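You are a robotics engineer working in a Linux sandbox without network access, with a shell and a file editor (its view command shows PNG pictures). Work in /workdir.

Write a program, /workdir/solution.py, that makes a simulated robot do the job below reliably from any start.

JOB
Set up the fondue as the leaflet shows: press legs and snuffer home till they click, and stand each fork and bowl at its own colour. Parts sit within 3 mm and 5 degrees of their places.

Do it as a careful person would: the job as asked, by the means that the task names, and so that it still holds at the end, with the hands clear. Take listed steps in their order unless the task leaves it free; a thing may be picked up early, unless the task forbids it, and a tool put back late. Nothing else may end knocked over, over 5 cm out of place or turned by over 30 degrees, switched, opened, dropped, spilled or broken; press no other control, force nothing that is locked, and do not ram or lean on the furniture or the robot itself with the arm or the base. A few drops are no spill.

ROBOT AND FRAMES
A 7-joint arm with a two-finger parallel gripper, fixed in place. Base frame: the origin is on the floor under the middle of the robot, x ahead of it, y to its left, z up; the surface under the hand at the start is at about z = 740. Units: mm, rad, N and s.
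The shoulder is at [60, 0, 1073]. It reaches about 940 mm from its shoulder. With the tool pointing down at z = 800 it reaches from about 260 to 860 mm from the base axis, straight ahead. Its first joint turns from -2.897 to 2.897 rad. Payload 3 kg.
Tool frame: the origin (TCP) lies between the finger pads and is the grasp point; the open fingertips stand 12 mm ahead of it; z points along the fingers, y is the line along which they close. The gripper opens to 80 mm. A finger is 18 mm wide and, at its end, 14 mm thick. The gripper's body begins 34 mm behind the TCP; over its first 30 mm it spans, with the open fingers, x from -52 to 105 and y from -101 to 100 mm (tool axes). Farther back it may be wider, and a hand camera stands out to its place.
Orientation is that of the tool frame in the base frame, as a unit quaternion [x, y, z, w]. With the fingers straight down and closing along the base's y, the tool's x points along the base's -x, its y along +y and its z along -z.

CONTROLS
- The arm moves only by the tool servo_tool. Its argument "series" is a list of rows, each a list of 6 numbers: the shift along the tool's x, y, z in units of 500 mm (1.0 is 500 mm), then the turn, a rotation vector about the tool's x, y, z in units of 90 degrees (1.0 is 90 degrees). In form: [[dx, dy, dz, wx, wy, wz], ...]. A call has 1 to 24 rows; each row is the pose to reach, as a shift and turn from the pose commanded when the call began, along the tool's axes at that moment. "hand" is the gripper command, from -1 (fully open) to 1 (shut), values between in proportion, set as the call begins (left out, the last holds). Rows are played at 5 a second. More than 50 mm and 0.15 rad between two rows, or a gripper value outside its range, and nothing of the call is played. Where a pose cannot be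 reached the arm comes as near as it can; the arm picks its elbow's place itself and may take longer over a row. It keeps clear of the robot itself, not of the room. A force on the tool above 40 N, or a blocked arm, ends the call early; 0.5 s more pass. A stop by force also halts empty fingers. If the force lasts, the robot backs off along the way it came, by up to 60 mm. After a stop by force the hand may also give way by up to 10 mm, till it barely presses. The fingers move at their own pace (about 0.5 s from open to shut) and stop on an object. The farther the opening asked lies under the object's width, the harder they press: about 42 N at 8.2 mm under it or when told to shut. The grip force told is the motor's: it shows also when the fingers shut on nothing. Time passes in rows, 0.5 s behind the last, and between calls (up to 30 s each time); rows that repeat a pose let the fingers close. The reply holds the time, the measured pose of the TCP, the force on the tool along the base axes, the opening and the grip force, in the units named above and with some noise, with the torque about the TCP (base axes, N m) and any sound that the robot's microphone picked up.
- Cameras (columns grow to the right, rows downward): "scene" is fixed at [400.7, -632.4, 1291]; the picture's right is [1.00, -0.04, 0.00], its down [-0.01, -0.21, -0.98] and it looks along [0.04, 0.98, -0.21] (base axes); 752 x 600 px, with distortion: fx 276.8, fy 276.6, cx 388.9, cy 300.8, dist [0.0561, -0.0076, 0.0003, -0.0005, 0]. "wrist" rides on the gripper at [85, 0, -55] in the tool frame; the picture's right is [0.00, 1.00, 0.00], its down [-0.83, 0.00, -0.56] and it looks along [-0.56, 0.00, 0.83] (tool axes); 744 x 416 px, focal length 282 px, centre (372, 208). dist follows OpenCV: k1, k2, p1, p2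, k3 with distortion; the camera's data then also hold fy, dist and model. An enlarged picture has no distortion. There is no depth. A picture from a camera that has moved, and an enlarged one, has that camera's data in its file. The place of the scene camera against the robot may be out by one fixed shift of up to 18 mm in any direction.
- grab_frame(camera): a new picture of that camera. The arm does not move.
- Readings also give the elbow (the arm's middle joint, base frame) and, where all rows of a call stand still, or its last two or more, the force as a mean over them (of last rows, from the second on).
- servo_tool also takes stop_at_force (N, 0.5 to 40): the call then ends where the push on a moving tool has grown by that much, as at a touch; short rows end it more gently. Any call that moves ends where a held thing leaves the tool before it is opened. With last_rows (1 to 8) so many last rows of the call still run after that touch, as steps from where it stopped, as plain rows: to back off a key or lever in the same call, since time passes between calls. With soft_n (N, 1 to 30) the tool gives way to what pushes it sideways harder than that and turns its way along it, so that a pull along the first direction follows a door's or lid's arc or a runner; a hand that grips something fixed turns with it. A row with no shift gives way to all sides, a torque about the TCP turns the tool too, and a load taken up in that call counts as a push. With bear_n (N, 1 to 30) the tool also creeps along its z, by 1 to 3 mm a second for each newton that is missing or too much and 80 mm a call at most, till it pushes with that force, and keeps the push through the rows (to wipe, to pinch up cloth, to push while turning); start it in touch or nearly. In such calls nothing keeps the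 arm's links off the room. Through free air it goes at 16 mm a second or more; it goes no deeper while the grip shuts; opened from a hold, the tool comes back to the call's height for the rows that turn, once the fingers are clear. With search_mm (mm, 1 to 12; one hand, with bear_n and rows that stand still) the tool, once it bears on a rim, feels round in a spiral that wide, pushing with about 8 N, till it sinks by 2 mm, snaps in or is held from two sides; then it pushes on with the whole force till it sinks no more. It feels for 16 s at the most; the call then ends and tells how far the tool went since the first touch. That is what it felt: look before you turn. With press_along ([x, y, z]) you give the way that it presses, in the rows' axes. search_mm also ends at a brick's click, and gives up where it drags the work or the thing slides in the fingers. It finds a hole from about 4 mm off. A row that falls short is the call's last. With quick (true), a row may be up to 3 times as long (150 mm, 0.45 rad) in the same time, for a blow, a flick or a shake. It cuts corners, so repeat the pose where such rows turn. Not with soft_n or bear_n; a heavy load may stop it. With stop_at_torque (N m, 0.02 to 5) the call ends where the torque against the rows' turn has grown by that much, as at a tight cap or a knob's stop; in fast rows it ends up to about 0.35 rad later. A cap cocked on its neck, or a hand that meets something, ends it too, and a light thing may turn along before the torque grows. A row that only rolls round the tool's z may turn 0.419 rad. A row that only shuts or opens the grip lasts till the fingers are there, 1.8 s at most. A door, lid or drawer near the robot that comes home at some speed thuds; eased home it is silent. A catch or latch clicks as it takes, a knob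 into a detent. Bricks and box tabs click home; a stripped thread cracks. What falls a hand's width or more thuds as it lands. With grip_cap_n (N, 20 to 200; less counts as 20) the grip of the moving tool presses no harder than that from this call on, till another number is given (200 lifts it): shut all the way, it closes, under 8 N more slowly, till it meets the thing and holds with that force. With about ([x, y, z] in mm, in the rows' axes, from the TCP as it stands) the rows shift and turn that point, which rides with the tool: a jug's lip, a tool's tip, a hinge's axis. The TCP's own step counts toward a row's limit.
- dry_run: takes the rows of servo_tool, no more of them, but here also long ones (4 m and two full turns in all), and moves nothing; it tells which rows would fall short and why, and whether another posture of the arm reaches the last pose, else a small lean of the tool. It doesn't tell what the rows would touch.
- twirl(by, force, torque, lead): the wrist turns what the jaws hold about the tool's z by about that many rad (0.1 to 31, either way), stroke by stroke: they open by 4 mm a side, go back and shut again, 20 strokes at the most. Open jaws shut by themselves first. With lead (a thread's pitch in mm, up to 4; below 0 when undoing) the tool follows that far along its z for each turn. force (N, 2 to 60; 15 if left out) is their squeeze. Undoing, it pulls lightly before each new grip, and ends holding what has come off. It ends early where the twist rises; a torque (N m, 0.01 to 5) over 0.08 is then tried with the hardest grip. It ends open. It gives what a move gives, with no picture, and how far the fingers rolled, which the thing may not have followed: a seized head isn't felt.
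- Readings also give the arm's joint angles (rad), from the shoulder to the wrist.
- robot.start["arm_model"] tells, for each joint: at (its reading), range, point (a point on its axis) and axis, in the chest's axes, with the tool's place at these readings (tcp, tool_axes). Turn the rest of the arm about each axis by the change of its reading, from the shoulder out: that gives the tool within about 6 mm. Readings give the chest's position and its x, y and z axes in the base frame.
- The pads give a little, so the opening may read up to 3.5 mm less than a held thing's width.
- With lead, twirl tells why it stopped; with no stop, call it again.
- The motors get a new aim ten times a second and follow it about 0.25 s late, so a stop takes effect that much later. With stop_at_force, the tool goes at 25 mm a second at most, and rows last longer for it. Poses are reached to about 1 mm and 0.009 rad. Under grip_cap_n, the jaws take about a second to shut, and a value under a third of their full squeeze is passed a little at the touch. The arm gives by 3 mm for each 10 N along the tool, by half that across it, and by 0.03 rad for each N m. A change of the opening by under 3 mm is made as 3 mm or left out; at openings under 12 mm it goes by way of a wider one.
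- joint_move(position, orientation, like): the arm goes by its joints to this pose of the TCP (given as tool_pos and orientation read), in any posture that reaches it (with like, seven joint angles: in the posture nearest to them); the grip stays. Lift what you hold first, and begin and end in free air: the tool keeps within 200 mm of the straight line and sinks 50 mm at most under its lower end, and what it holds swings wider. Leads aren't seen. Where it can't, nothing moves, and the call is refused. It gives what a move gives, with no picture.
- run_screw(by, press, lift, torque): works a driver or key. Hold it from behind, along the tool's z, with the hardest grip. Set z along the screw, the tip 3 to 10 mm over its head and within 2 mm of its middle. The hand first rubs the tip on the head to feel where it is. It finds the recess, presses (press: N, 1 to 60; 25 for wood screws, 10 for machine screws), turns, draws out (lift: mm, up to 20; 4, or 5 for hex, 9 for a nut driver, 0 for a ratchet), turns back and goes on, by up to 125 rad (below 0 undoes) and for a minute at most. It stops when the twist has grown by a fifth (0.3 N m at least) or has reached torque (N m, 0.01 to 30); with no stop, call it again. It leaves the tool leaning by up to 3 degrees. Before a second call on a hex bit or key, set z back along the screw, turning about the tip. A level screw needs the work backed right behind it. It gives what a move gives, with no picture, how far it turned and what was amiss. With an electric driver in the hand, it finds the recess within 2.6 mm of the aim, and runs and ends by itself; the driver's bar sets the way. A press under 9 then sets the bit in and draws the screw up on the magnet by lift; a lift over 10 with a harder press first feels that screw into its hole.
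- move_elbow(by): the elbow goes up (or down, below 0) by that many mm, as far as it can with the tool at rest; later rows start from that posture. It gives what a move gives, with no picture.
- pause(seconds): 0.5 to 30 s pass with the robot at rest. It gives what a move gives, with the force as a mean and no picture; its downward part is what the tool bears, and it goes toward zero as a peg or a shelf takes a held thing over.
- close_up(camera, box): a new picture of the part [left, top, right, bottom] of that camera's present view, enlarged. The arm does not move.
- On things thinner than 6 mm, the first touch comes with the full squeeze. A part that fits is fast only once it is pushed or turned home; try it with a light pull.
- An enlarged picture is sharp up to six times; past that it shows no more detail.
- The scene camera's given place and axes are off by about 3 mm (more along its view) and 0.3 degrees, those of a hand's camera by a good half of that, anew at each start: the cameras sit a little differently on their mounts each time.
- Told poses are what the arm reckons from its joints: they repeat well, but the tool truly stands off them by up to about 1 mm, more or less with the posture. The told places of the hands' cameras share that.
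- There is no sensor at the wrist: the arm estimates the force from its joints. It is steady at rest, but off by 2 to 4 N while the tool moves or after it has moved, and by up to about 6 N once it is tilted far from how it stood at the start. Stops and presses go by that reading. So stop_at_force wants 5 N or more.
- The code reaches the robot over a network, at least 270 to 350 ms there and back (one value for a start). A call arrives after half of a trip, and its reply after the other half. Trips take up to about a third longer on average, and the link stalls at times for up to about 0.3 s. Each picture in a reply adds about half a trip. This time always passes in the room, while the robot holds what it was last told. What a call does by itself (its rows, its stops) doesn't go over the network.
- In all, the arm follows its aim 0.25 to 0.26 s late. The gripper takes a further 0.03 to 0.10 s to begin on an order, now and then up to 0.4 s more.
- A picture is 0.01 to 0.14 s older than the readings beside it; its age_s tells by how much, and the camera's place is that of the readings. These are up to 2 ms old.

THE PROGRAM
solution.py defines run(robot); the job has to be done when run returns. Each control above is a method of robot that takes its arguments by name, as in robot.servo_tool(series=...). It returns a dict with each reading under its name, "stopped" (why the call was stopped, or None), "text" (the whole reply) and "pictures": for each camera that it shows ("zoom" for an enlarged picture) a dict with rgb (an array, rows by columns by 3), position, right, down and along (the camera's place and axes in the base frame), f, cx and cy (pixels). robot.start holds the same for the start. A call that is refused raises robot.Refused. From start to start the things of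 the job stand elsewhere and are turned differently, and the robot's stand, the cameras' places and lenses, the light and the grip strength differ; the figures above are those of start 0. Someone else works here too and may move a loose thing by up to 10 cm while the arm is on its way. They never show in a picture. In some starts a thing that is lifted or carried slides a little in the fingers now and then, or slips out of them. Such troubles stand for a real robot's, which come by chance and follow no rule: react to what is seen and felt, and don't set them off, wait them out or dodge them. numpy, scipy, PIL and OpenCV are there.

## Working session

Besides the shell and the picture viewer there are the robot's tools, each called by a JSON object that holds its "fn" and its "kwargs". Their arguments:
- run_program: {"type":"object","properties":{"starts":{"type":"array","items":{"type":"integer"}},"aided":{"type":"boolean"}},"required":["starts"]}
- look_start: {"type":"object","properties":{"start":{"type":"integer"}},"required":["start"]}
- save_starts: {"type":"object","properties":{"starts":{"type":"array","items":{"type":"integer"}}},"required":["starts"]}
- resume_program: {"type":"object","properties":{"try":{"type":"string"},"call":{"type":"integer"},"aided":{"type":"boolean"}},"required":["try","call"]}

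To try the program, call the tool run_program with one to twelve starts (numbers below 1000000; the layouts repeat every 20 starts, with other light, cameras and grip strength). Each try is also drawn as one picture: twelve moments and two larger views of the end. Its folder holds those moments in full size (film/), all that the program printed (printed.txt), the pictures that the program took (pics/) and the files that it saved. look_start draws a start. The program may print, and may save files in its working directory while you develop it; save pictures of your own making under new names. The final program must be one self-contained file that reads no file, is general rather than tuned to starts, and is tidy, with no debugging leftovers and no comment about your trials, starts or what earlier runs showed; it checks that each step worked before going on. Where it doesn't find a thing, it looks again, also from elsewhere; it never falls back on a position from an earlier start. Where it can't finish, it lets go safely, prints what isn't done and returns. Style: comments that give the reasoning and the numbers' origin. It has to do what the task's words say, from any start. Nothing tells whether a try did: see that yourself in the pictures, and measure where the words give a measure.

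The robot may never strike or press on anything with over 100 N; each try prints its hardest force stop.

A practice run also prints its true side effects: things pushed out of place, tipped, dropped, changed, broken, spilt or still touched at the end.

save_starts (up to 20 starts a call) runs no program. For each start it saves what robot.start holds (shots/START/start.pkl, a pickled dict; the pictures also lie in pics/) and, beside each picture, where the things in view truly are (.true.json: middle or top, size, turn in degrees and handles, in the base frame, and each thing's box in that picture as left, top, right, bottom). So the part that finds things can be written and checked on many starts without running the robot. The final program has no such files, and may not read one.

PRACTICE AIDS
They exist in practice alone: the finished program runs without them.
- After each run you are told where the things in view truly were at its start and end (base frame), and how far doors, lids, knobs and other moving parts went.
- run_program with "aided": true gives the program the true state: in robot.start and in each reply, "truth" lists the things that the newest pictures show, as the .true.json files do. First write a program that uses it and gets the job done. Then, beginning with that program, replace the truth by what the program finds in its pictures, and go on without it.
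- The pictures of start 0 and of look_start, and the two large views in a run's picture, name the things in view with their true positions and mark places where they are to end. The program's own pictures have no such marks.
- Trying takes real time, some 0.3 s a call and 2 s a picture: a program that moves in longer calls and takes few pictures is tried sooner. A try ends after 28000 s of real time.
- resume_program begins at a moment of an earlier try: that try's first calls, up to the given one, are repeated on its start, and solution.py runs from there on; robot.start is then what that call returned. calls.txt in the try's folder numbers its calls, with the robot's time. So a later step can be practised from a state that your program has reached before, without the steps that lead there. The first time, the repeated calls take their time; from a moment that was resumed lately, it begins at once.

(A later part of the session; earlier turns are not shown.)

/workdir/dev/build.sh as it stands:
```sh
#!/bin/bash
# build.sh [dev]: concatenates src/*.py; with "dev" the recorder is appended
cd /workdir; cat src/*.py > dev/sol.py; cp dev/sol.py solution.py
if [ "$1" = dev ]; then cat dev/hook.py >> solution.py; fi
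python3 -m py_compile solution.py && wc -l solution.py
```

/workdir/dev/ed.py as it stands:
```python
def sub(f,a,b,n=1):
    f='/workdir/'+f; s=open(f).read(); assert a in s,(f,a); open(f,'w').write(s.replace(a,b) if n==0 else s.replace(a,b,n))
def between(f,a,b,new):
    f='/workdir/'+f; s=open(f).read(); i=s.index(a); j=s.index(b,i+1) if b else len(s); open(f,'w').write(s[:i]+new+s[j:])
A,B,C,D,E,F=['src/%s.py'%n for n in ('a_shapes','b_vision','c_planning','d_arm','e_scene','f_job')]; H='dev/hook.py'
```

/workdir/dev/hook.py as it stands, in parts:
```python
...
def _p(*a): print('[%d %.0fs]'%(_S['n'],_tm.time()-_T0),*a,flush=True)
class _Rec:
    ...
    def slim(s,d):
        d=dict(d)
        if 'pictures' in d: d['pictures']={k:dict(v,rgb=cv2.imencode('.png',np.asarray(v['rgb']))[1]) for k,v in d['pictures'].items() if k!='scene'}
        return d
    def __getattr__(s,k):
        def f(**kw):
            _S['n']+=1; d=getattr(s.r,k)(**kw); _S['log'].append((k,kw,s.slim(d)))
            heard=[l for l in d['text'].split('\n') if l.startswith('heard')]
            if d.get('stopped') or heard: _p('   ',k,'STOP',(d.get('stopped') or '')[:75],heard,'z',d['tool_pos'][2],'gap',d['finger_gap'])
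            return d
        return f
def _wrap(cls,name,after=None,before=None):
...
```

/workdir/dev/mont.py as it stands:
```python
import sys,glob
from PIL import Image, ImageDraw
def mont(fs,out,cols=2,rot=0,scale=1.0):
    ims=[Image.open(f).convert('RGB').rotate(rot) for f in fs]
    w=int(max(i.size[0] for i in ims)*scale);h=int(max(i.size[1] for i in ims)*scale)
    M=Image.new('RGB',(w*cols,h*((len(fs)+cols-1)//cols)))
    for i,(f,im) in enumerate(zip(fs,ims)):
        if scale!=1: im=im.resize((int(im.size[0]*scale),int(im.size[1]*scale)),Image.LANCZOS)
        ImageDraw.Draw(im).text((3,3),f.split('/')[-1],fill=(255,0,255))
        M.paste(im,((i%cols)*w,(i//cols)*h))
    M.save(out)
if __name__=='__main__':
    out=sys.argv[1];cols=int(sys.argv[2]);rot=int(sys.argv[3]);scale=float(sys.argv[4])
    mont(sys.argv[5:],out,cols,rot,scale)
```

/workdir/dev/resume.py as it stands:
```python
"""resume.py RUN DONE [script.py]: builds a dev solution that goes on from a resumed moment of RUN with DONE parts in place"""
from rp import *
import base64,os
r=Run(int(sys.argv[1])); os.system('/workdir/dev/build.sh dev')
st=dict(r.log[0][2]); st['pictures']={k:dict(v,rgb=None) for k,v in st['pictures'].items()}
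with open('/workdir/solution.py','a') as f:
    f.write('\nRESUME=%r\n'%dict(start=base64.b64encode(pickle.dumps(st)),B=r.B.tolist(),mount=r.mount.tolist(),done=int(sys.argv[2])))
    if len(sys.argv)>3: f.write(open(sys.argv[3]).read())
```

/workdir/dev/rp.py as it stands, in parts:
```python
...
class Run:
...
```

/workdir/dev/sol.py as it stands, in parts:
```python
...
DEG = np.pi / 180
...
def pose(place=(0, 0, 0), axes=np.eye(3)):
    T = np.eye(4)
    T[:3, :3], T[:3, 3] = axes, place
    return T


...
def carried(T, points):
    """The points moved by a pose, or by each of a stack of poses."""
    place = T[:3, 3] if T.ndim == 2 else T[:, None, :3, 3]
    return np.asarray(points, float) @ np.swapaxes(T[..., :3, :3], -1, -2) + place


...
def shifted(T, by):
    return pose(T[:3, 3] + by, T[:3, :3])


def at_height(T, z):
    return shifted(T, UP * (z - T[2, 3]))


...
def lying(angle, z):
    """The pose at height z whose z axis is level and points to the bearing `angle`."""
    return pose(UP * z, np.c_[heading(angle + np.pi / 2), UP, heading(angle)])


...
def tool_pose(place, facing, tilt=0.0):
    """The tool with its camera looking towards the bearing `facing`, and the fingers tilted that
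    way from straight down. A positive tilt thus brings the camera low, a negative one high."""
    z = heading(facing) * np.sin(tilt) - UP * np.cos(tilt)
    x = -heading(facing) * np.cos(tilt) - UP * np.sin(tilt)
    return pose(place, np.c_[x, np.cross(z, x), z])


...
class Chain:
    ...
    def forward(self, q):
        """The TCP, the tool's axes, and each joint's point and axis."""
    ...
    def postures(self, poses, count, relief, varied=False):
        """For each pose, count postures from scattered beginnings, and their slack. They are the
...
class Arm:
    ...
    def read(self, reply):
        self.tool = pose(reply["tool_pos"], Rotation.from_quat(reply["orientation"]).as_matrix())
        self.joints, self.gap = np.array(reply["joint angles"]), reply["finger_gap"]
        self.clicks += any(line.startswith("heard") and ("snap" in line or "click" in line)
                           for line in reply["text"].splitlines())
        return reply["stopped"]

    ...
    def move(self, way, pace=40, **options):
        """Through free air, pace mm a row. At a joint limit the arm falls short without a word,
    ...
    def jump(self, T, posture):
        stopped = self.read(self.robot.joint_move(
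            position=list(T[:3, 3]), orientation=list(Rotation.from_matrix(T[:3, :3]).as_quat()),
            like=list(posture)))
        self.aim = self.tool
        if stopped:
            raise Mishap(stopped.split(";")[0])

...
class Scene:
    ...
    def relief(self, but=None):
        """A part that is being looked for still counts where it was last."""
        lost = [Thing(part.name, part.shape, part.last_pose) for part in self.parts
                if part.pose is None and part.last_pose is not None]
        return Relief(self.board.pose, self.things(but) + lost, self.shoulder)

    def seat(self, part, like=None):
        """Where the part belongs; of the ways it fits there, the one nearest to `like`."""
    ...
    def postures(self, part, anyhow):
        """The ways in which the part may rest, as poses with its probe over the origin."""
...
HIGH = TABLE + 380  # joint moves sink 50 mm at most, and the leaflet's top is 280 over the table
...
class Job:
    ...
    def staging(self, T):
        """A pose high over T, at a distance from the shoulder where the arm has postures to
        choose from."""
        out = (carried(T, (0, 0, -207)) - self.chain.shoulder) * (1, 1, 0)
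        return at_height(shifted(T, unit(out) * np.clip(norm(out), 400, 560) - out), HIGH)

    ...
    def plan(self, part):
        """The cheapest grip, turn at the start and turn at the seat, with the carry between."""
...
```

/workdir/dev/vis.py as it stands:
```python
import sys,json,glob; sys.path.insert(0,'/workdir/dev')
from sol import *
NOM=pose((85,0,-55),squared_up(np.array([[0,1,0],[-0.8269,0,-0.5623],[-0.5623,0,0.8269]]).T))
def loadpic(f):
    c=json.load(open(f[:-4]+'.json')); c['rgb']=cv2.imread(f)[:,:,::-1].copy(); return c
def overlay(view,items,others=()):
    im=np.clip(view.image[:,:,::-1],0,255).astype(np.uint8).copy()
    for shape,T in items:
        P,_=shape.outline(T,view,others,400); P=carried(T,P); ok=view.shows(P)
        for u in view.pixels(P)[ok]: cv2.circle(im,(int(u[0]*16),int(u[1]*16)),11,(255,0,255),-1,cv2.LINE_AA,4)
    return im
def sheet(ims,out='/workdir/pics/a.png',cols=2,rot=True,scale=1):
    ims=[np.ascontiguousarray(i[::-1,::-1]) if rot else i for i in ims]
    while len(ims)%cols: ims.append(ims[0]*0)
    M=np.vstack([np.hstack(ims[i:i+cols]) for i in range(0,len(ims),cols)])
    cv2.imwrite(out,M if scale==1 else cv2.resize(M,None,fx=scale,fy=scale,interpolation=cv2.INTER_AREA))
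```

{"fn": "resume_program", "kwargs": {"try": "012_start3", "call": 214}}

```text
start 3: the program ran to its end; ended at 570 s after 95 calls; force stops 0; side effects: none; picture: runs/014_start3/film.png
truly, at the start (base frame, mm): fondue board middle [467.0, 325.0, 777.0], turned -45.0 degrees; fondue burner middle [651.0, -49.0, 761.0], turned -45.0 degrees; pot ring middle [575.0, 76.0, 756.0], turned -45.0 degrees; fondue pot middle [699.0, 190.0, 781.0], turned -45.0 degrees; fondue fork middle [144.0, 606.0, 764.0], turned -43.0 degrees; fondue fork middle [166.0, 585.0, 764.0], turned -43.0 degrees; fondue fork middle [189.0, 563.0, 764.0], turned -43.0 degrees; fondue fork middle [211.0, 542.0, 764.0], turned -43.0 degrees; fondue fork middle [234.0, 521.0, 764.0], turned -43.0 degrees; fondue fork middle [256.0, 499.0, 764.0], turned -43.0 degrees; sauce bowl middle [232.0, 385.0, 762.0], turned -43.0 degrees; sauce bowl middle [301.0, 458.0, 762.0], turned -43.0 degrees; sauce bowl middle [370.0, 530.0, 762.0], turned -43.0 degrees; burner snuffer middle [714.0, 14.0, 757.0], turned -45.0 degrees; stove leg middle [759.0, 90.0, 786.0], turned -45.0 degrees; stove leg middle [790.0, 59.0, 786.0], turned -45.0 degrees
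truly, at the end (base frame, mm): fondue board middle [468.0, 324.0, 777.0], turned -45.0 degrees; fondue burner middle [468.0, 324.0, 777.0], turned -39.0 degrees; pot ring middle [469.0, 324.0, 842.0], turned -45.0 degrees; fondue pot middle [469.0, 323.0, 878.0], turned -45.0 degrees; fondue fork middle [144.0, 606.0, 764.0], turned -43.0 degrees; fondue fork middle [166.0, 585.0, 764.0], turned -43.0 degrees; fondue fork middle [189.0, 563.0, 764.0], turned -43.0 degrees; fondue fork middle [211.0, 542.0, 764.0], turned -43.0 degrees; fondue fork middle [234.0, 521.0, 764.0], turned -43.0 degrees; fondue fork middle [585.0, 303.0, 865.0], turned -99.0 degrees; sauce bowl middle [232.0, 385.0, 762.0], turned -43.0 degrees; sauce bowl middle [301.0, 457.0, 762.0], turned -43.0 degrees; sauce bowl middle [370.0, 530.0, 762.0], turned -43.0 degrees; burner snuffer middle [468.0, 324.0, 800.0], turned -46.0 degrees; stove leg middle [468.0, 386.0, 803.0], turned -38.0 degrees; stove leg middle [530.0, 324.0, 803.0], turned -47.0 degrees

[45 183s]    see board v45 (1.6 0.6 -0.3 lean 0.0 yaw -0) score 0.87 moved [ 1.5 -0.7 -0.3]
[49 193s]   aligned off [-0.1  0.2 65. ] lean 0.3
[51 215s]     servo_tool STOP stopped in row 12: the force on the tool changed by as much as was asked; t [] z 934.2 gap 10.8
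[51 215s]   put off [-0.  -0.1 -0.8]
[55 230s]    see white fork v55 (98.2 68.9 21.2 lean 0.2 yaw -68) score 0.70 moved [ 1.9 -0.2  1.2]
[55 230s]   SITS white fork True off [ 1.8 -0.5  1.2]
[55 231s] PLAN purple fork (-308.3 76.7 24.1 lean 89.9 yaw 2) 0.5s cost 7.93 grip 0.25 pick (-302.5 -97.2 26.2 lean 160.1 yaw -88) end (62.4 99.7 261.0 lean 110.0 yaw -23) n 2 jump False
[59 242s]    see purple fork v59 (-308.0 76.4 24.1 lean 90.1 yaw 2) score 0.69 moved [-0.  -0.3  0. ]
[63 251s]    see purple fork v63 (-308.0 76.4 24.0 lean 90.0 yaw 2) score 0.29 moved [-0.  -0.  -0.1]
[63 251s] MISHAP in take it is not between the fingers
purple fork: it is not between the fingers
[68 263s]    cand purple fork v68 1.7s (-307.6 75.7 9.9 lean 83.9 yaw 1) 0.67 | (-308.0 76.1 13.2 lean 85.0 yaw 1) 0.65 | (-307.9 74.9 13.2 lean 89.7 yaw 2) 0.56
[70 271s]    see purple fork v70 (-308.7 76.5 21.0 lean 89.2 yaw 2) score 0.69 moved [-0.2  1.3 11.1]
[70 272s] PLAN purple fork (-308.7 76.5 21.0 lean 89.2 yaw 2) 0.4s cost 7.33 grip 0.25 pick (-302.0 -97.3 25.5 lean 160.7 yaw -89) end (62.4 99.7 261.0 lean 110.0 yaw -23) n 2 jump False
[72 277s]    see purple fork v72 (-307.9 76.5 23.6 lean 90.0 yaw 2) score 0.63 moved [ 0.5 -0.6  2.7]
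[76 287s]    see purple fork v76 (-307.8 76.3 24.4 lean 90.1 yaw 2) score 0.27 moved [-0.1 -0.2  0.7]
[76 287s] MISHAP in take it is not between the fingers
purple fork: it is not between the fingers
[81 299s]    cand purple fork v81 1.8s (-309.3 76.0 12.4 lean 85.2 yaw 3) 0.72 | (-309.4 76.0 13.1 lean 84.9 yaw 2) 0.72 | (-309.2 75.8 10.2 lean 84.5 yaw 3) 0.71
[83 307s]    see purple fork v83 (-309.4 76.2 20.8 lean 89.2 yaw 2) score 0.72 moved [0.1 0.1 8.4]
[83 308s] PLAN purple fork (-309.4 76.2 20.8 lean 89.2 yaw 2) 0.5s cost 8.50 grip 0.25 pick (-302.2 -97.6 25.3 lean 160.8 yaw -88) end (62.4 99.7 261.0 lean 110.0 yaw -23) n 2 jump True
[85 316s]    jump err 0.02
[87 321s]    see purple fork v87 (-308.0 76.6 23.8 lean 90.0 yaw 2) score 0.66 moved [ 1.3 -0.7  3. ]
[92 331s]    see purple fork v92 (-308.0 76.5 24.4 lean 90.1 yaw 2) score 0.30 moved [-0.  -0.1  0.6]
[92 331s] MISHAP in take it is not between the fingers
purple fork: it is not between the fingers
[95 338s] END cpu 39
```

```bash
cd /workdir/runs/014_start3; sed -n '/PLAN white/,/PLAN purple/p' printed.txt | cut -c1-200; ls ov*|tr '\n' ' '; python3 ../../dev/mont.py /tmp/m.png 2 0 1.0 $(ls ov0[2-6]*.jpg | sed -n 2,9p)
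```

```text
[23 96s] PLAN white fork (-275.2 80.3 24.1 lean 90.1 yaw 2) 4.1s cost 9.36 grip 0.25 pick (-270.2 -93.6 25.8 lean 159.9 yaw -88) end (98.6 67.4 319.4 lean 110.0 yaw 172) n 2 jump True
white fork: it found no way there; nothing moved
[31 119s]    cand white fork v31 5.7s (-272.6 78.5 -1.3 lean 80.2 yaw 0) 0.74 | (-271.5 76.6 -4.0 lean 85.3 yaw 0) 0.64 | (-177.2 18.1 26.3 lean 95.4 yaw 0) 0.61
[33 131s]    see white fork v33 (-275.0 80.7 15.6 lean 87.3 yaw 1) score 0.82 moved [-0.2  3.2 16.9]
[33 134s] PLAN white fork (-275.0 80.7 15.6 lean 87.3 yaw 1) 3.0s cost 8.86 grip 0.25 pick (-269.9 -93.0 25.9 lean 162.7 yaw -88) end (98.4 68.7 324.7 lean 110.0 yaw -150) n 2 jump False
[35 141s]    see white fork v35 (-275.1 79.3 23.8 lean 89.8 yaw 2) score 0.83 moved [-1.  -0.9  8.2]
[39 150s]    see white fork v39 (-275.0 80.0 24.2 lean 90.2 yaw 2) score 0.35 moved [0.5 0.5 0.4]
[41 155s]   took gap 10.8 held [-0.3  0.   0.8]
[45 183s]    held white fork v45 shift [-0.5 -0.2 -0.4] turn [ 0.4 -0.7 -0.4] score 0.75 (101.1 68.9 86.6 lean 0.9 yaw -67)
[45 183s]    see board v45 (1.6 0.6 -0.3 lean 0.0 yaw -0) score 0.87 moved [ 1.5 -0.7 -0.3]
[49 193s]   aligned off [-0.1  0.2 65. ] lean 0.3
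[51 215s]     servo_tool STOP stopped in row 12: the force on the tool changed by as much as was asked; t [] z 934.2 gap 10.8
[51 215s]   put off [-0.  -0.1 -0.8]
[55 230s]    see white fork v55 (98.2 68.9 21.2 lean 0.2 yaw -68) score 0.70 moved [ 1.9 -0.2  1.2]
[55 230s]   SITS white fork True off [ 1.8 -0.5  1.2]
[55 231s] PLAN purple fork (-308.3 76.7 24.1 lean 89.9 yaw 2) 0.5s cost 7.93 grip 0.25 pick (-302.5 -97.2 26.2 lean 160.1 yaw -88) end (62.4 99.7 261.0 lean 110.0 yaw -23) n 2 jump False
ov002.jpg ov003.jpg ov005.jpg ov007.jpg ov011.jpg ov016.jpg ov023.jpg ov031.jpg ov033.jpg ov035.jpg ov039.jpg ov045.jpg ov055.jpg ov059.jpg ov063.jpg ov068.jpg ov070.jpg ov072.jpg ov076.jpg ov081.jpg ov083.jpg ov087.jpg ov092.jpg 
```

View /tmp/m.png

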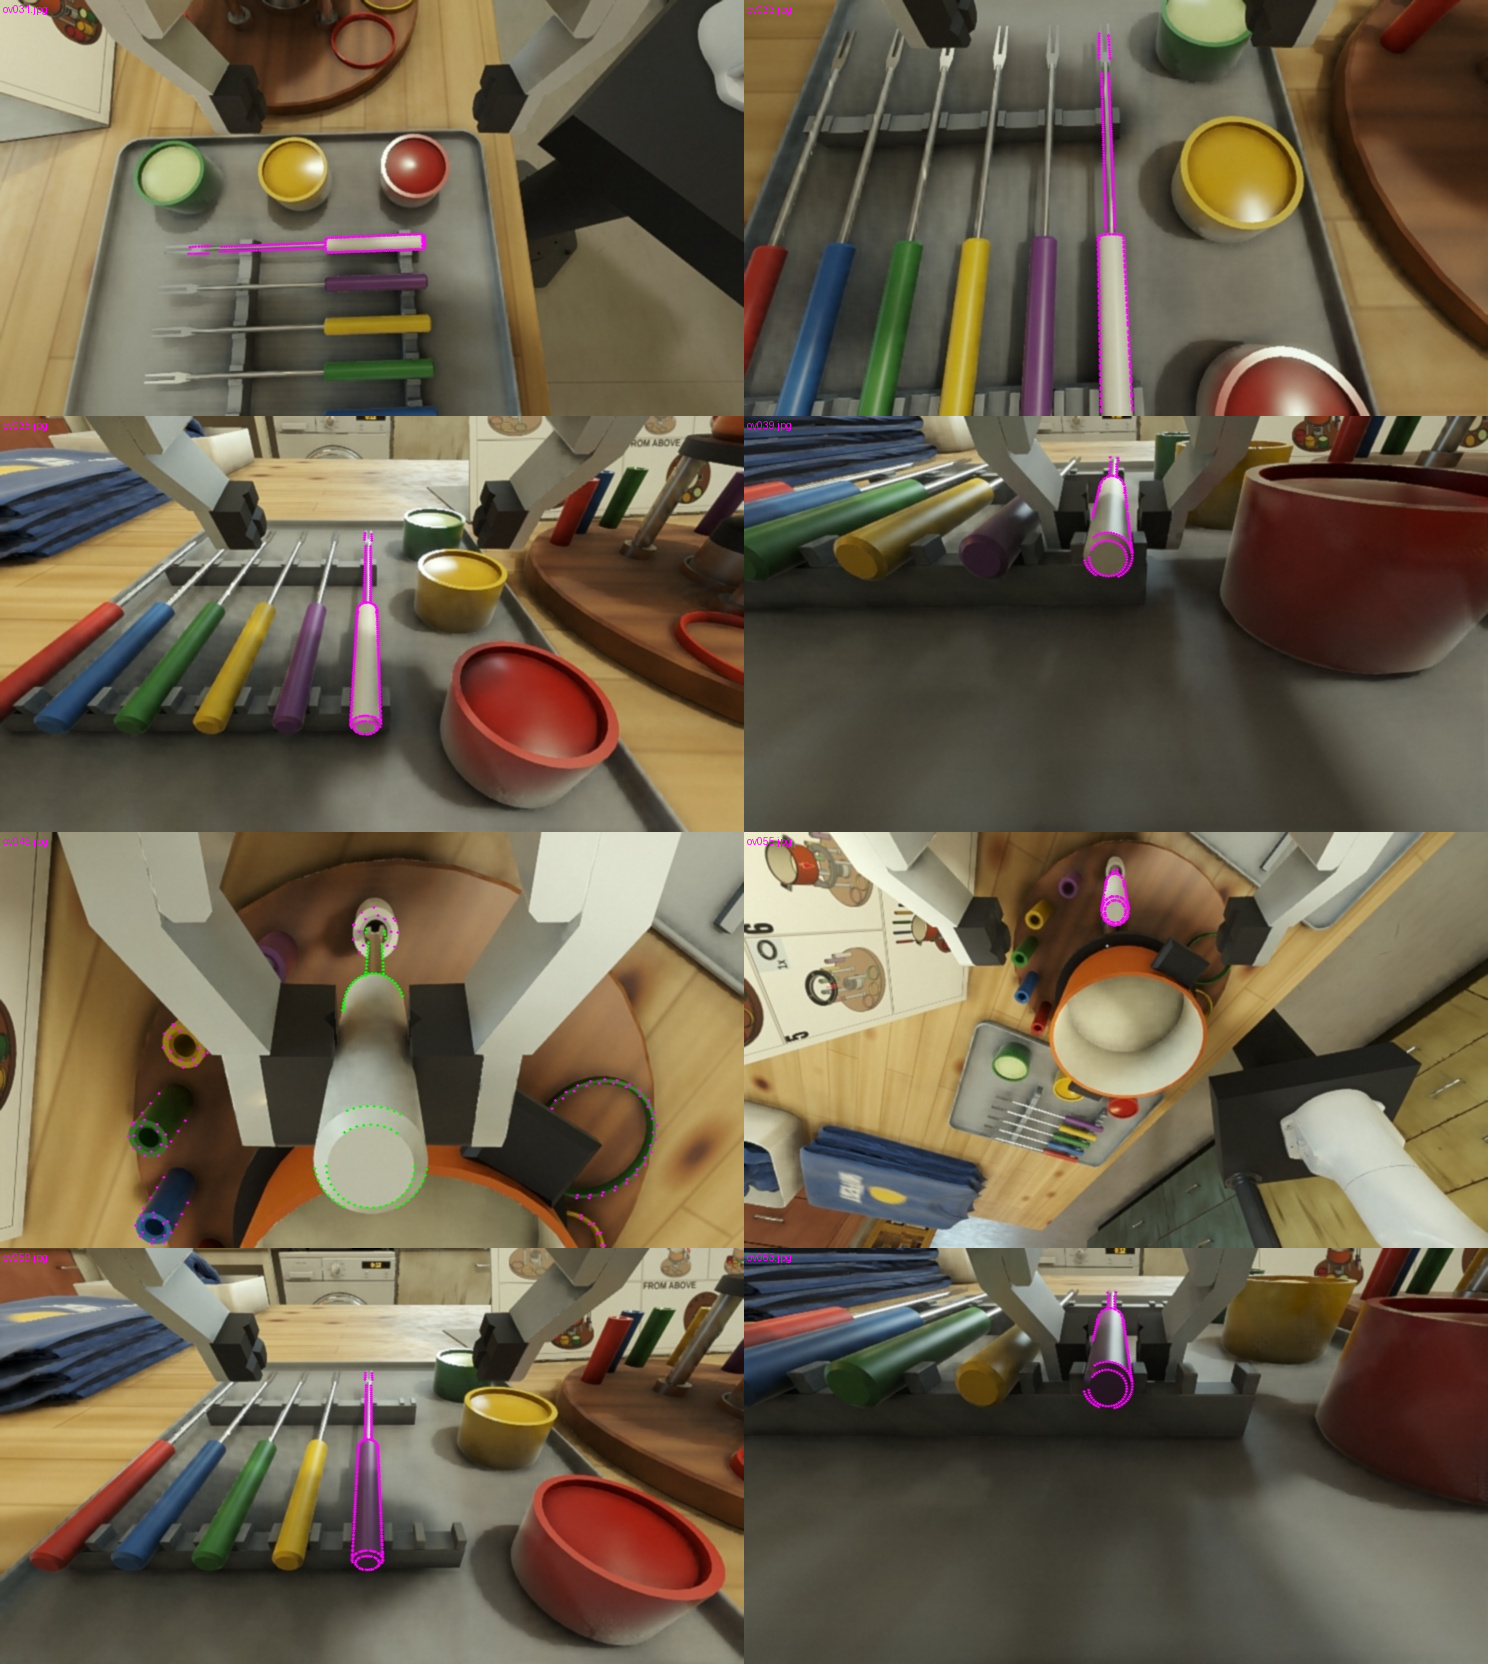

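```bash
cd /workdir/runs/014_start3; sed -n 236,243p calls.txt | cut -c1-300; cd ../../dev; cat > t7.py <<'E'
from rp import *
r=Run(14)
for i in range(20,29):
    k,kw,d=r.log[i]; print(i,k,{a:np.round(b,2) for a,b in kw.items() if a!='series'},d.get('tool_pos'),d.get('joint angles'))
print(r.job.chain.low,r.job.chain.high)
E
python3 t7.py; grep -h "like" -c ../src/*.py
```

```text
236 416.8 s servo_tool
237 417.2 s grab_frame
238 423.6 s servo_tool
239 425.0 s servo_tool
240 426.3 s servo_tool
241 427.4 s servo_tool
242 430.1 s servo_tool
243 431.4 s servo_tool
20 servo_tool {'hand': np.float64(0.72)} [424.9, 278.8, 908.6] [0.703, 0.003, -0.051, 2.564, 0.01, 0.525, 1.435]
21 servo_tool {} [424.3, 279.2, 978.2] [0.693, -0.152, -0.04, 2.52, -0.002, 0.724, 1.445]
22 servo_tool {'hand': np.float64(-1.0)} [424.5, 279.4, 978.5] [0.693, -0.152, -0.04, 2.519, -0.002, 0.726, 1.445]
0
3
1
1
4
1Traceback (most recent call last):
  File "/workdir/dev/t7.py", line 4, in <module>
    k,kw,d=r.log[i]; print(i,k,{a:np.round(b,2) for a,b in kw.items() if a!='series'},d.get('tool_pos'),d.get('joint angles'))
                                  ~~~~~~~~^^^^^
    return _wrapfunc(a, 'round', decimals=decimals, out=out)
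    return _wrapit(obj, method, *args, **kwds)
    result = getattr(arr, method)(*args, **kwds)
numpy._core._exceptions._UFuncNoLoopError: ufunc 'multiply' did not contain a loop with signature matching types (dtype('<U5'), dtype('float64')) -> None
```

```bash
cd /workdir/dev; python3 - <<'E'
from ed import *
sub(H,"_S['n']+=1; d=getattr(s.r,k)(**kw); _S['log'].append((k,kw,s.slim(d)))","""_S['n']+=1
            try: d=getattr(s.r,k)(**kw)
            except s.Refused as e:
                _S['log'].append((k,kw,{})); _p('   REFUSED',k,e,{a:np.round(b,2).tolist() for a,b in kw.items() if a in('position','like')},'from',_S['job'].arm.joints); raise
            _S['log'].append((k,kw,s.slim(d)))""")
E
cat > t7.py <<'E'
from rp import *
r=Run(14); j=r.job
for i in range(22,29):
    k,kw,d=r.log[i]; print(i,k,d.get('tool_pos'),d.get('joint angles'))
print(j.chain.low,j.chain.high)
for p in r.P[:8]: p.pose=r.scene.seat(p); p.done=True
for i,p in enumerate(r.P[8:14]): p.pose=r.B@shifted(lying(-88.3*DEG,24),(-275.2-31.1*i,80.3-i*.9,0))
for p,xy in zip(r.P[14:],((-213.6,76.9),(-211,-23.4),(-208.3,-123.2))): p.pose=r.B@pose((*xy,4))
j.arm.read(r.log[22][2]); j.arm.aim=j.arm.tool
pl=j.plan(r.P[8]); print(pl.cost,pl.jump)
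q0=np.array(r.log[24][2]['joint angles']); Q=q0+np.linspace(0,1,11)[:,None]*(pl.jump[1]-q0)
tcp,R,pts,ax=j.chain.forward(Q); print(np.c_[Q,tcp])
E
python3 t7.py
```

```text
22 servo_tool [424.5, 279.4, 978.5] [0.693, -0.152, -0.04, 2.519, -0.002, 0.726, 1.445]
23 grab_frame None None
24 servo_tool [424.4, 280.0, 1120.3] [0.67, -0.328, -0.016, 2.306, 0.0, 1.115, 1.447]
25 servo_tool [424.5, 279.9, 1120.0] [0.67, -0.328, -0.016, 2.306, 0.0, 1.115, 1.447]
26 servo_tool [424.5, 280.0, 1139.9] [0.667, -0.339, -0.012, 2.264, 0.002, 1.168, 1.445]
27 servo_tool [424.5, 280.0, 1139.7] [0.667, -0.339, -0.014, 2.264, 0.002, 1.168, 1.447]
28 servo_tool [236.8, 431.8, 950.6] [0.967, -0.08, 0.154, 2.538, 0.578, 0.649, 1.45]
[-2.86 -1.73 -2.86  0.1  -2.86 -0.58 -3.65] [2.86 1.73 2.86 3.04 2.86 3.12 2.08]
9.298072415933035 (array([[  -0.64,   -0.73,    0.23,  209.81],
       [  -0.69,    0.68,    0.25,  449.73],
       [  -0.34,    0.  ,   -0.94, 1120.  ],
       [   0.  ,    0.  ,    0.  ,    1.  ]]), array([ 0.11, -0.85,  1.02,  2.42,  0.76,  0.99, -0.11]))
[[   0.67   -0.33   -0.02    2.31    0.      1.11    1.45  424.84  279.64 1119.94]
 [   0.61   -0.38    0.09    2.32    0.08    1.1     1.29  402.17  302.21 1139.1 ]
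 [   0.56   -0.43    0.19    2.33    0.15    1.09    1.14  378.26  323.29 1155.66]
 [   0.5    -0.49    0.29    2.34    0.23    1.08    0.98  353.53  343.09 1168.73]
 [   0.45   -0.54    0.4     2.35    0.3     1.06    0.82  328.53  361.78 1177.55]
 [   0.39   -0.59    0.5     2.36    0.38    1.05    0.67  303.88  379.48 1181.53]
 [   0.33   -0.64    0.6     2.38    0.45    1.04    0.51  280.27  396.21 1180.25]
 [   0.28   -0.7     0.71    2.39    0.53    1.03    0.36  258.41  411.87 1173.45]
 [   0.22   -0.75    0.81    2.4     0.61    1.01    0.2   238.97  426.26 1161.04]
 [   0.17   -0.8     0.91    2.41    0.68    1.      0.05  222.59  439.02 1143.14]
 [   0.11   -0.85    1.02    2.42    0.76    0.99   -0.11  209.81  449.73 1120.  ]]
```

```bash
cd /workdir/dev; cat > s_jump.py <<'E'
def SCRIPT(j):
    arm=j.arm; np.set_printoptions(precision=2,suppress=True,linewidth=200)
    j.scene.parts[7].pose=j.scene.seat(j.scene.parts[7]); relief=j.scene.relief(); rng=np.random.default_rng(1)
    arm.move([at_height(arm.aim,HIGH)])
    def tryjump(q):
        tcp,R,_,_=j.chain.forward(q[None]); q0=arm.joints
        Q=q0+np.linspace(0,1,21)[:,None]*(q-q0); t,_,pts,_=j.chain.forward(Q)
        line=t[0]+np.linspace(0,1,21)[:,None]*(t[-1]-t[0])
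        info='dq %.2f sink %.0f off %.0f elbow %s'%(abs(q-q0).max(),min(t[0,2],t[-1,2])-t[:,2].min(),norm(t-line,axis=1).max(),pts[-1,3].round(0))
        try: arm.jump(pose(tcp[0],R[0]),q); print('OK',q,info,flush=True); return True
        except arm.robot.Refused as e: print('NO',q,info,flush=True); return False
    for k in range(22):
        T=j.staging(tool_pose(carried(j.board.pose,(rng.uniform(-430,300),rng.uniform(-130,100),50)),rng.uniform(0,6.28),rng.choice([0,20,-30])*DEG))
        q,sl=j.chain.postures(T[None],64,relief,True); q=q[sl>0.15]
        if not len(q): continue
        q=q[rng.integers(len(q))]
        if not tryjump(q):
            mid=(arm.joints+q)/2
            if j.chain.forward(mid[None])[0][0,2]>HIGH-60 and tryjump(mid): tryjump(q)
E
python3 resume.py 12 7 s_jump.py
```

```text
1577 solution.py
```

{"fn": "resume_program", "kwargs": {"try": "012_start3", "call": 214}}

```text
start 3: the program ran to its end; ended at 472 s after 28 calls; force stops 0; side effects: none; picture: runs/015_start3/film.png
truly, at the start (base frame, mm): fondue board middle [467.0, 325.0, 777.0], turned -45.0 degrees; fondue burner middle [651.0, -49.0, 761.0], turned -45.0 degrees; pot ring middle [575.0, 76.0, 756.0], turned -45.0 degrees; fondue pot middle [699.0, 190.0, 781.0], turned -45.0 degrees; fondue fork middle [144.0, 606.0, 764.0], turned -43.0 degrees; fondue fork middle [166.0, 585.0, 764.0], turned -43.0 degrees; fondue fork middle [189.0, 563.0, 764.0], turned -43.0 degrees; fondue fork middle [211.0, 542.0, 764.0], turned -43.0 degrees; fondue fork middle [234.0, 521.0, 764.0], turned -43.0 degrees; fondue fork middle [256.0, 499.0, 764.0], turned -43.0 degrees; sauce bowl middle [232.0, 385.0, 762.0], turned -43.0 degrees; sauce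 bowl middle [301.0, 458.0, 762.0], turned -43.0 degrees; sauce bowl middle [370.0, 530.0, 762.0], turned -43.0 degrees; burner snuffer middle [714.0, 14.0, 757.0], turned -45.0 degrees; stove leg middle [759.0, 90.0, 786.0], turned -45.0 degrees; stove leg middle [790.0, 59.0, 786.0], turned -45.0 degrees
truly, at the end (base frame, mm): fondue board middle [468.0, 324.0, 777.0], turned -45.0 degrees; fondue burner middle [468.0, 324.0, 777.0], turned -39.0 degrees; pot ring middle [468.0, 324.0, 842.0], turned -45.0 degrees; fondue pot middle [699.0, 190.0, 781.0], turned -45.0 degrees; fondue fork middle [144.0, 606.0, 764.0], turned -43.0 degrees; fondue fork middle [166.0, 585.0, 764.0], turned -43.0 degrees; fondue fork middle [189.0, 563.0, 764.0], turned -43.0 degrees; fondue fork middle [211.0, 542.0, 764.0], turned -43.0 degrees; fondue fork middle [234.0, 521.0, 764.0], turned -43.0 degrees; fondue fork middle [256.0, 499.0, 764.0], turned -43.0 degrees; sauce bowl middle [232.0, 385.0, 762.0], turned -43.0 degrees; sauce bowl middle [301.0, 458.0, 762.0], turned -43.0 degrees; sauce bowl middle [370.0, 530.0, 762.0], turned -43.0 degrees; burner snuffer middle [468.0, 324.0, 800.0], turned -46.0 degrees; stove leg middle [468.0, 386.0, 803.0], turned -38.0 degrees; stove leg middle [530.0, 324.0, 803.0], turned -47.0 degrees
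.00 sink 0 off 35 elbow [  -6.   81. 1383.]
[9 52s]    jump err 0.04
OK [ 0.75 -0.46 -0.18  2.51  0.48  0.86  1.85] dq 1.27 sink 0 off 31 elbow [  22.  -57. 1392.]
[10 57s]    jump err 0.07
OK [ 1.14  0.01 -0.13  1.93  0.    1.2  -0.89] dq 2.72 sink 0 off 10 elbow [ 105.   71. 1389.]
[11 61s]    jump err 0.01
OK [ 0.48 -0.26  0.79  2.25  0.27  0.74 -0.16] dq 0.84 sink 0 off 20 elbow [  10.   40. 1393.]
[12 66s]    jump err 0.04
OK [ 1.14 -0.28 -0.67  2.18 -0.19  1.19 -2.48] dq 2.32 sink 0 off 58 elbow [  96.  -45. 1395.]
[13 69s]    jump err 0.14
OK [ 0.55  0.04 -0.3   2.08  0.03  0.5  -3.17] dq 0.69 sink 0 off 16 elbow [ 152.   27. 1385.]
[14 72s]    jump err 0.53
OK [ 1.62  0.01 -0.43  1.93  0.    1.2  -2.06] dq 1.12 sink 6 off 74 elbow [  91.   78. 1389.]
[15 76s]    jump err 0.01
OK [ 0.76 -0.17 -0.12  2.33  0.03  0.46 -3.24] dq 1.18 sink 5 off 28 elbow [  86.   11. 1398.]
[16 79s]    jump err 0.29
OK [ 0.51  0.02  0.78  1.95  0.36  1.21 -1.73] dq 1.52 sink 14 off 47 elbow [  88.   82. 1388.]
[17 84s]    jump err 0.03
OK [ 2.07 -0.57 -1.33  2.19 -0.94  0.73 -2.47] dq 1.81 sink 0 off 115 elbow [ 204.  -96. 1350.]
[18 87s]    jump err 0.03
OK [ 1.31 -0.33 -0.91  2.31 -0.72  0.63 -2.34] dq 0.75 sink 0 off 16 elbow [ 110.  -69. 1388.]
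[19 90s]    jump err 0.18
OK [ 0.81  0.01  0.41  2.12 -0.08  0.49 -3.01] dq 1.30 sink 0 off 63 elbow [  90.   79. 1388.]
[20 97s]    jump err 0.02
OK [ 2.05  0.01 -0.88  2.04  0.03  0.74 -0.05] dq 2.96 sink 2 off 3 elbow [  91.   80. 1388.]
[21 102s]    jump err 0.6
OK [-0.01  0.01  0.39  1.94 -0.    1.2   1.16] dq 2.04 sink 4 off 50 elbow [ 138.   31. 1389.]
[22 109s]    jump err 0.03
OK [-0.25  1.46  2.16  2.25 -1.09  1.94 -1.94] dq 3.10 sink 276 off 312 elbow [ 376.  -11. 1154.]
[23 113s]    jump err 0.01
OK [-0.79  1.03  1.85  1.81 -1.12  2.19 -0.27] dq 1.68 sink 15 off 56 elbow [ 300. -129. 1254.]
[24 119s]    jump err 0.62
OK [ 0.76  0.01 -0.31  1.93  0.    1.2  -0.5 ] dq 2.15 sink 179 off 202 elbow [ 136.   37. 1389.]
[25 125s]    jump err 0.02
OK [ 0.93 -0.25 -0.67  2.35  0.01  0.5  -3.47] dq 2.98 sink 0 off 13 elbow [  91.  -44. 1395.]
[26 134s]    jump err 0.01
OK [-1.01 -0.55  1.47  1.95  0.21  1.25  1.48] dq 4.96 sink 0 off 137 elbow [  45.  178. 1346.]
[27 140s]    jump err 0.03
OK [ 1.17 -0.52 -0.71  2.44  0.2   0.92  1.85] dq 2.18 sink 0 off 145 elbow [  69. -115. 1379.]
[28 143s]    jump err 0.02
OK [ 0.29 -0.3   0.08  2.3  -0.36  1.13  1.62] dq 0.85 sink 0 off 6 elbow [  44.    2. 1399.]
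[28 143s] END cpu 13
```

```bash
cd /workdir/dev; cat p2.py; sed -n 30,80p kin.py
```

```text
from vis import *
from kin import layout
import time,sys
def setup(s):
    st,b,yaw,th=layout(s)
    class R: start=st
    j=Job(R()); B=j.board.pose=spin(yaw,b+[0,0,740]); iB=inv(B)
    j.scene.parts=P=make_parts(j.board,list(zip(FORK_COLOURS,TUBES)),list(zip(BOWL_COLOURS,COASTERS)))
    g=lambda n:[carried(iB,t['centre']) for t in th if t['name'].endswith(n)]
    at=lambda p,z:B@pose((p[0],p[1],z))
    P[0].pose=at(g('burner')[0],4);P[1].pose=at(g('snuffer')[0],4);P[6].pose=at(g('ring')[0],12);P[7].pose=at(g('pot')[0],4)
    l=g('burner')[0]
    for p,T in zip(P[2:6],sorted([at(l+(x,y,0),4) for x in(-22,22) for y in(175,235)],key=lambda T:norm(T[:2,3]))): p.pose=T; j.scene.fittings.append(Thing('cup',CUP,T))
    for p,c in zip(P[8:14],sorted({tuple(x.round()) for x in g('fork')},reverse=True)): p.pose=B@shifted(lying(-90*DEG,24),(c[0],c[1]+105,0))
    for p,c in zip(P[14:],sorted({tuple(x.round()) for x in g('bowl')},key=lambda c:-c[1])): p.pose=at(c,4)
    a=j.arm; a.least=9; a.jumps=0
    def move(way,pace=0,**k):
        q,sl=j.chain.follow(a.joints[None],[a.aim,*way],j.scene.relief() if 0 else a.rel); a.joints=q[0]; a.aim=a.tool=way[-1]; a.least=min(a.least,sl[0])
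    def jump(T,q): a.joints=q; a.aim=a.tool=T; a.jumps+=1
    a.move=move; a.jump=jump
    return j
def tl(T): return '%4.0f/%3.0f'%(bearing(-T[:3,0] if abs(T[2,0])<.8 else T[:3,2]*-T[2,0])/DEG,np.degrees(np.arcsin(-T[2,0])))
if __name__=='__main__':
  for s in map(int,sys.argv[1:]):
    j=setup(s); a=j.arm; iB=inv(j.board.pose); print('== layout',s,j.board.pose[:2,3])
    a.rel=j.scene.relief()
    for tgt in ((0,0,30),(-310,-20,30),(310,-20,30)): j.look_at(carried(j.board.pose,tgt),330)
    for p in j.scene.parts:
        t=time.time()
        try: pl=j.plan(p)
        except Mishap as m: print(p.name,m); p.pose=j.scene.seat(p); continue
        t=time.time()-t; a.rel=j.scene.relief(p); a.least=9; a.jumps=0
        pick=p.pose@pl.tool; j.go(j.scene.relief(),shifted(pick,UP*HOVER),pl.jump)
        end=pl.way[-1]; p.pose=at_height(end@inv(pl.tool),j.scene.seat(p)[2,3]); place=p.pose@pl.tool
        a.move([pick,*pl.way,place,shifted(place,UP*HOVER)])
        print('%-12s %.1fs cost %.1f grip %.1f pick %s place %s z %.0f n %d slack %.2f jumps %d tight %s %s'%(p.name,t,pl.cost,pl.grip.cost,tl(iB@pick),tl(iB@place),end[2,3],len(pl.way),a.least,a.jumps,a.rel.tightness(pick[None],pl.grip.opening),a.rel.tightness(place[None],pl.grip.width+8)))
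            n=(np.eye(7)-Ji@J)@g*pull*(k<it-10); n*=min(1,0.08/(np.abs(n).max()+1e-9))
            d=Ji@e; d*=min(1,0.3/(np.abs(d).max()+1e-9))
            q=np.clip(q+d+n,s.lo,s.hi)
        a,A,J,P=s.fk(q)
        return q,np.linalg.norm(np.r_[(p-a),300*rotvec(R@A.T)]),P
    def margin(s,q): return np.minimum(q-s.lo,s.hi-q).min()
def tool(az,tilt,cam_top=False):
    """fingers lean from straight down by tilt towards azimuth az; camera on the lower/near side unless cam_top"""
    h=np.array([np.cos(az),np.sin(az),0]); z=h*np.sin(tilt)-np.array([0,0,np.cos(tilt)])
    x=-(h*np.cos(tilt)+np.array([0,0,np.sin(tilt)]))
    if cam_top: x=-x
    return np.c_[x,np.cross(z,x),z]
def layout(s):
    st=pickle.load(open(f'/workdir/shots/{s}/start.pkl','rb')); th={}
    for c in ['scene','wrist']:
        for t in json.load(open(f'/workdir/shots/{s}/pics/000_{c}.true.json'))['things']: th[(t['name'],tuple(t['centre']))]=t
    b=[t for t in th.values() if t['name']=='fondue board'][0]
    return st,np.array(b['centre'][:2]+[0]),np.radians(b['yaw']),list(th.values())

def skew(a): return np.array([[0,-a[2],a[1]],[a[2],0,-a[0]],[-a[1],a[0],0]])
class BKin(Kin):
    def bfk(s,q):
        n=len(q);R=np.tile(np.eye(3),(n,1,1));t=np.zeros((n,3));P=np.empty((n,7,3));X=np.empty((n,7,3))
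        for i in range(7):
            P[:,i]=R@s.pt[i]+t;X[:,i]=R@s.ax[i];K=skew(s.ax[i]);a=(q[:,i]-s.at[i])[:,None,None]
            R=R@(np.eye(3)+np.sin(a)*K+(1-np.cos(a))*(K@K)); t=P[:,i]-R@s.pt[i]
        return R@s.tcp+t,R@s.R0,P,X
    def bik(s,p,R,q,it=60):
        q=q.copy()
        for k in range(it):
            a,A,P,X=s.bfk(q); e=np.c_[(p-a)/300,Rot.from_matrix(R@A.transpose(0,2,1)).as_rotvec()]
            J=np.concatenate([np.cross(X,a[:,None]-P)/300,X],2).transpose(0,2,1)
            g=0.01/(q-s.lo+.1)**2-0.01/(s.hi-q+.1)**2; g[:,1]-=0.02*q[:,1];g[:,2]-=0.02*q[:,2]
            Ji=J.transpose(0,2,1)@np.linalg.inv(J@J.transpose(0,2,1)+1e-4*np.eye(6))
            n=g-(Ji@(J@g[...,None]))[...,0]; n*=np.minimum(1,0.08/(np.abs(n).max(1)+1e-9))[:,None]*(k<it-4)
            d=(Ji@e[...,None])[...,0]; d*=np.minimum(1,0.4/(np.abs(d).max(1)+1e-9))[:,None]
            q=np.clip(q+d+n,s.lo,s.hi)
        a,A,P,X=s.bfk(q)
        return q,np.linalg.norm(np.c_[p-a,300*Rot.from_matrix(R@A.transpose(0,2,1)).as_rotvec()],axis=1),P
    def seeds(s,p,n=60):
        r=np.random.default_rng(0); q=np.c_[np.arctan2(p[1],p[0]-60)+r.uniform(-1.2,1.2,n),r.uniform(-.3,1,n),r.uniform(-1,1,n),r.uniform(1.5,2.8,n),r.uniform(-2.5,2.5,n),r.uniform(0,1.6,n),r.uniform(-3.3,1.8,n)]
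        return np.clip(q,s.lo,s.hi)
    def sols(s,p,R):
        q,e,P=s.bik(p,R,s.seeds(p),90); ok=e<0.5; q,P=q[ok],P[ok]; m=np.minimum(q-s.lo,s.hi-q).min(1); out=[]
        for i in np.argsort(-m):
            if all(np.abs(q[i]-o[1]).max()>0.8 for o in out): out.append((m[i],q[i],P[i]))
        return out
```

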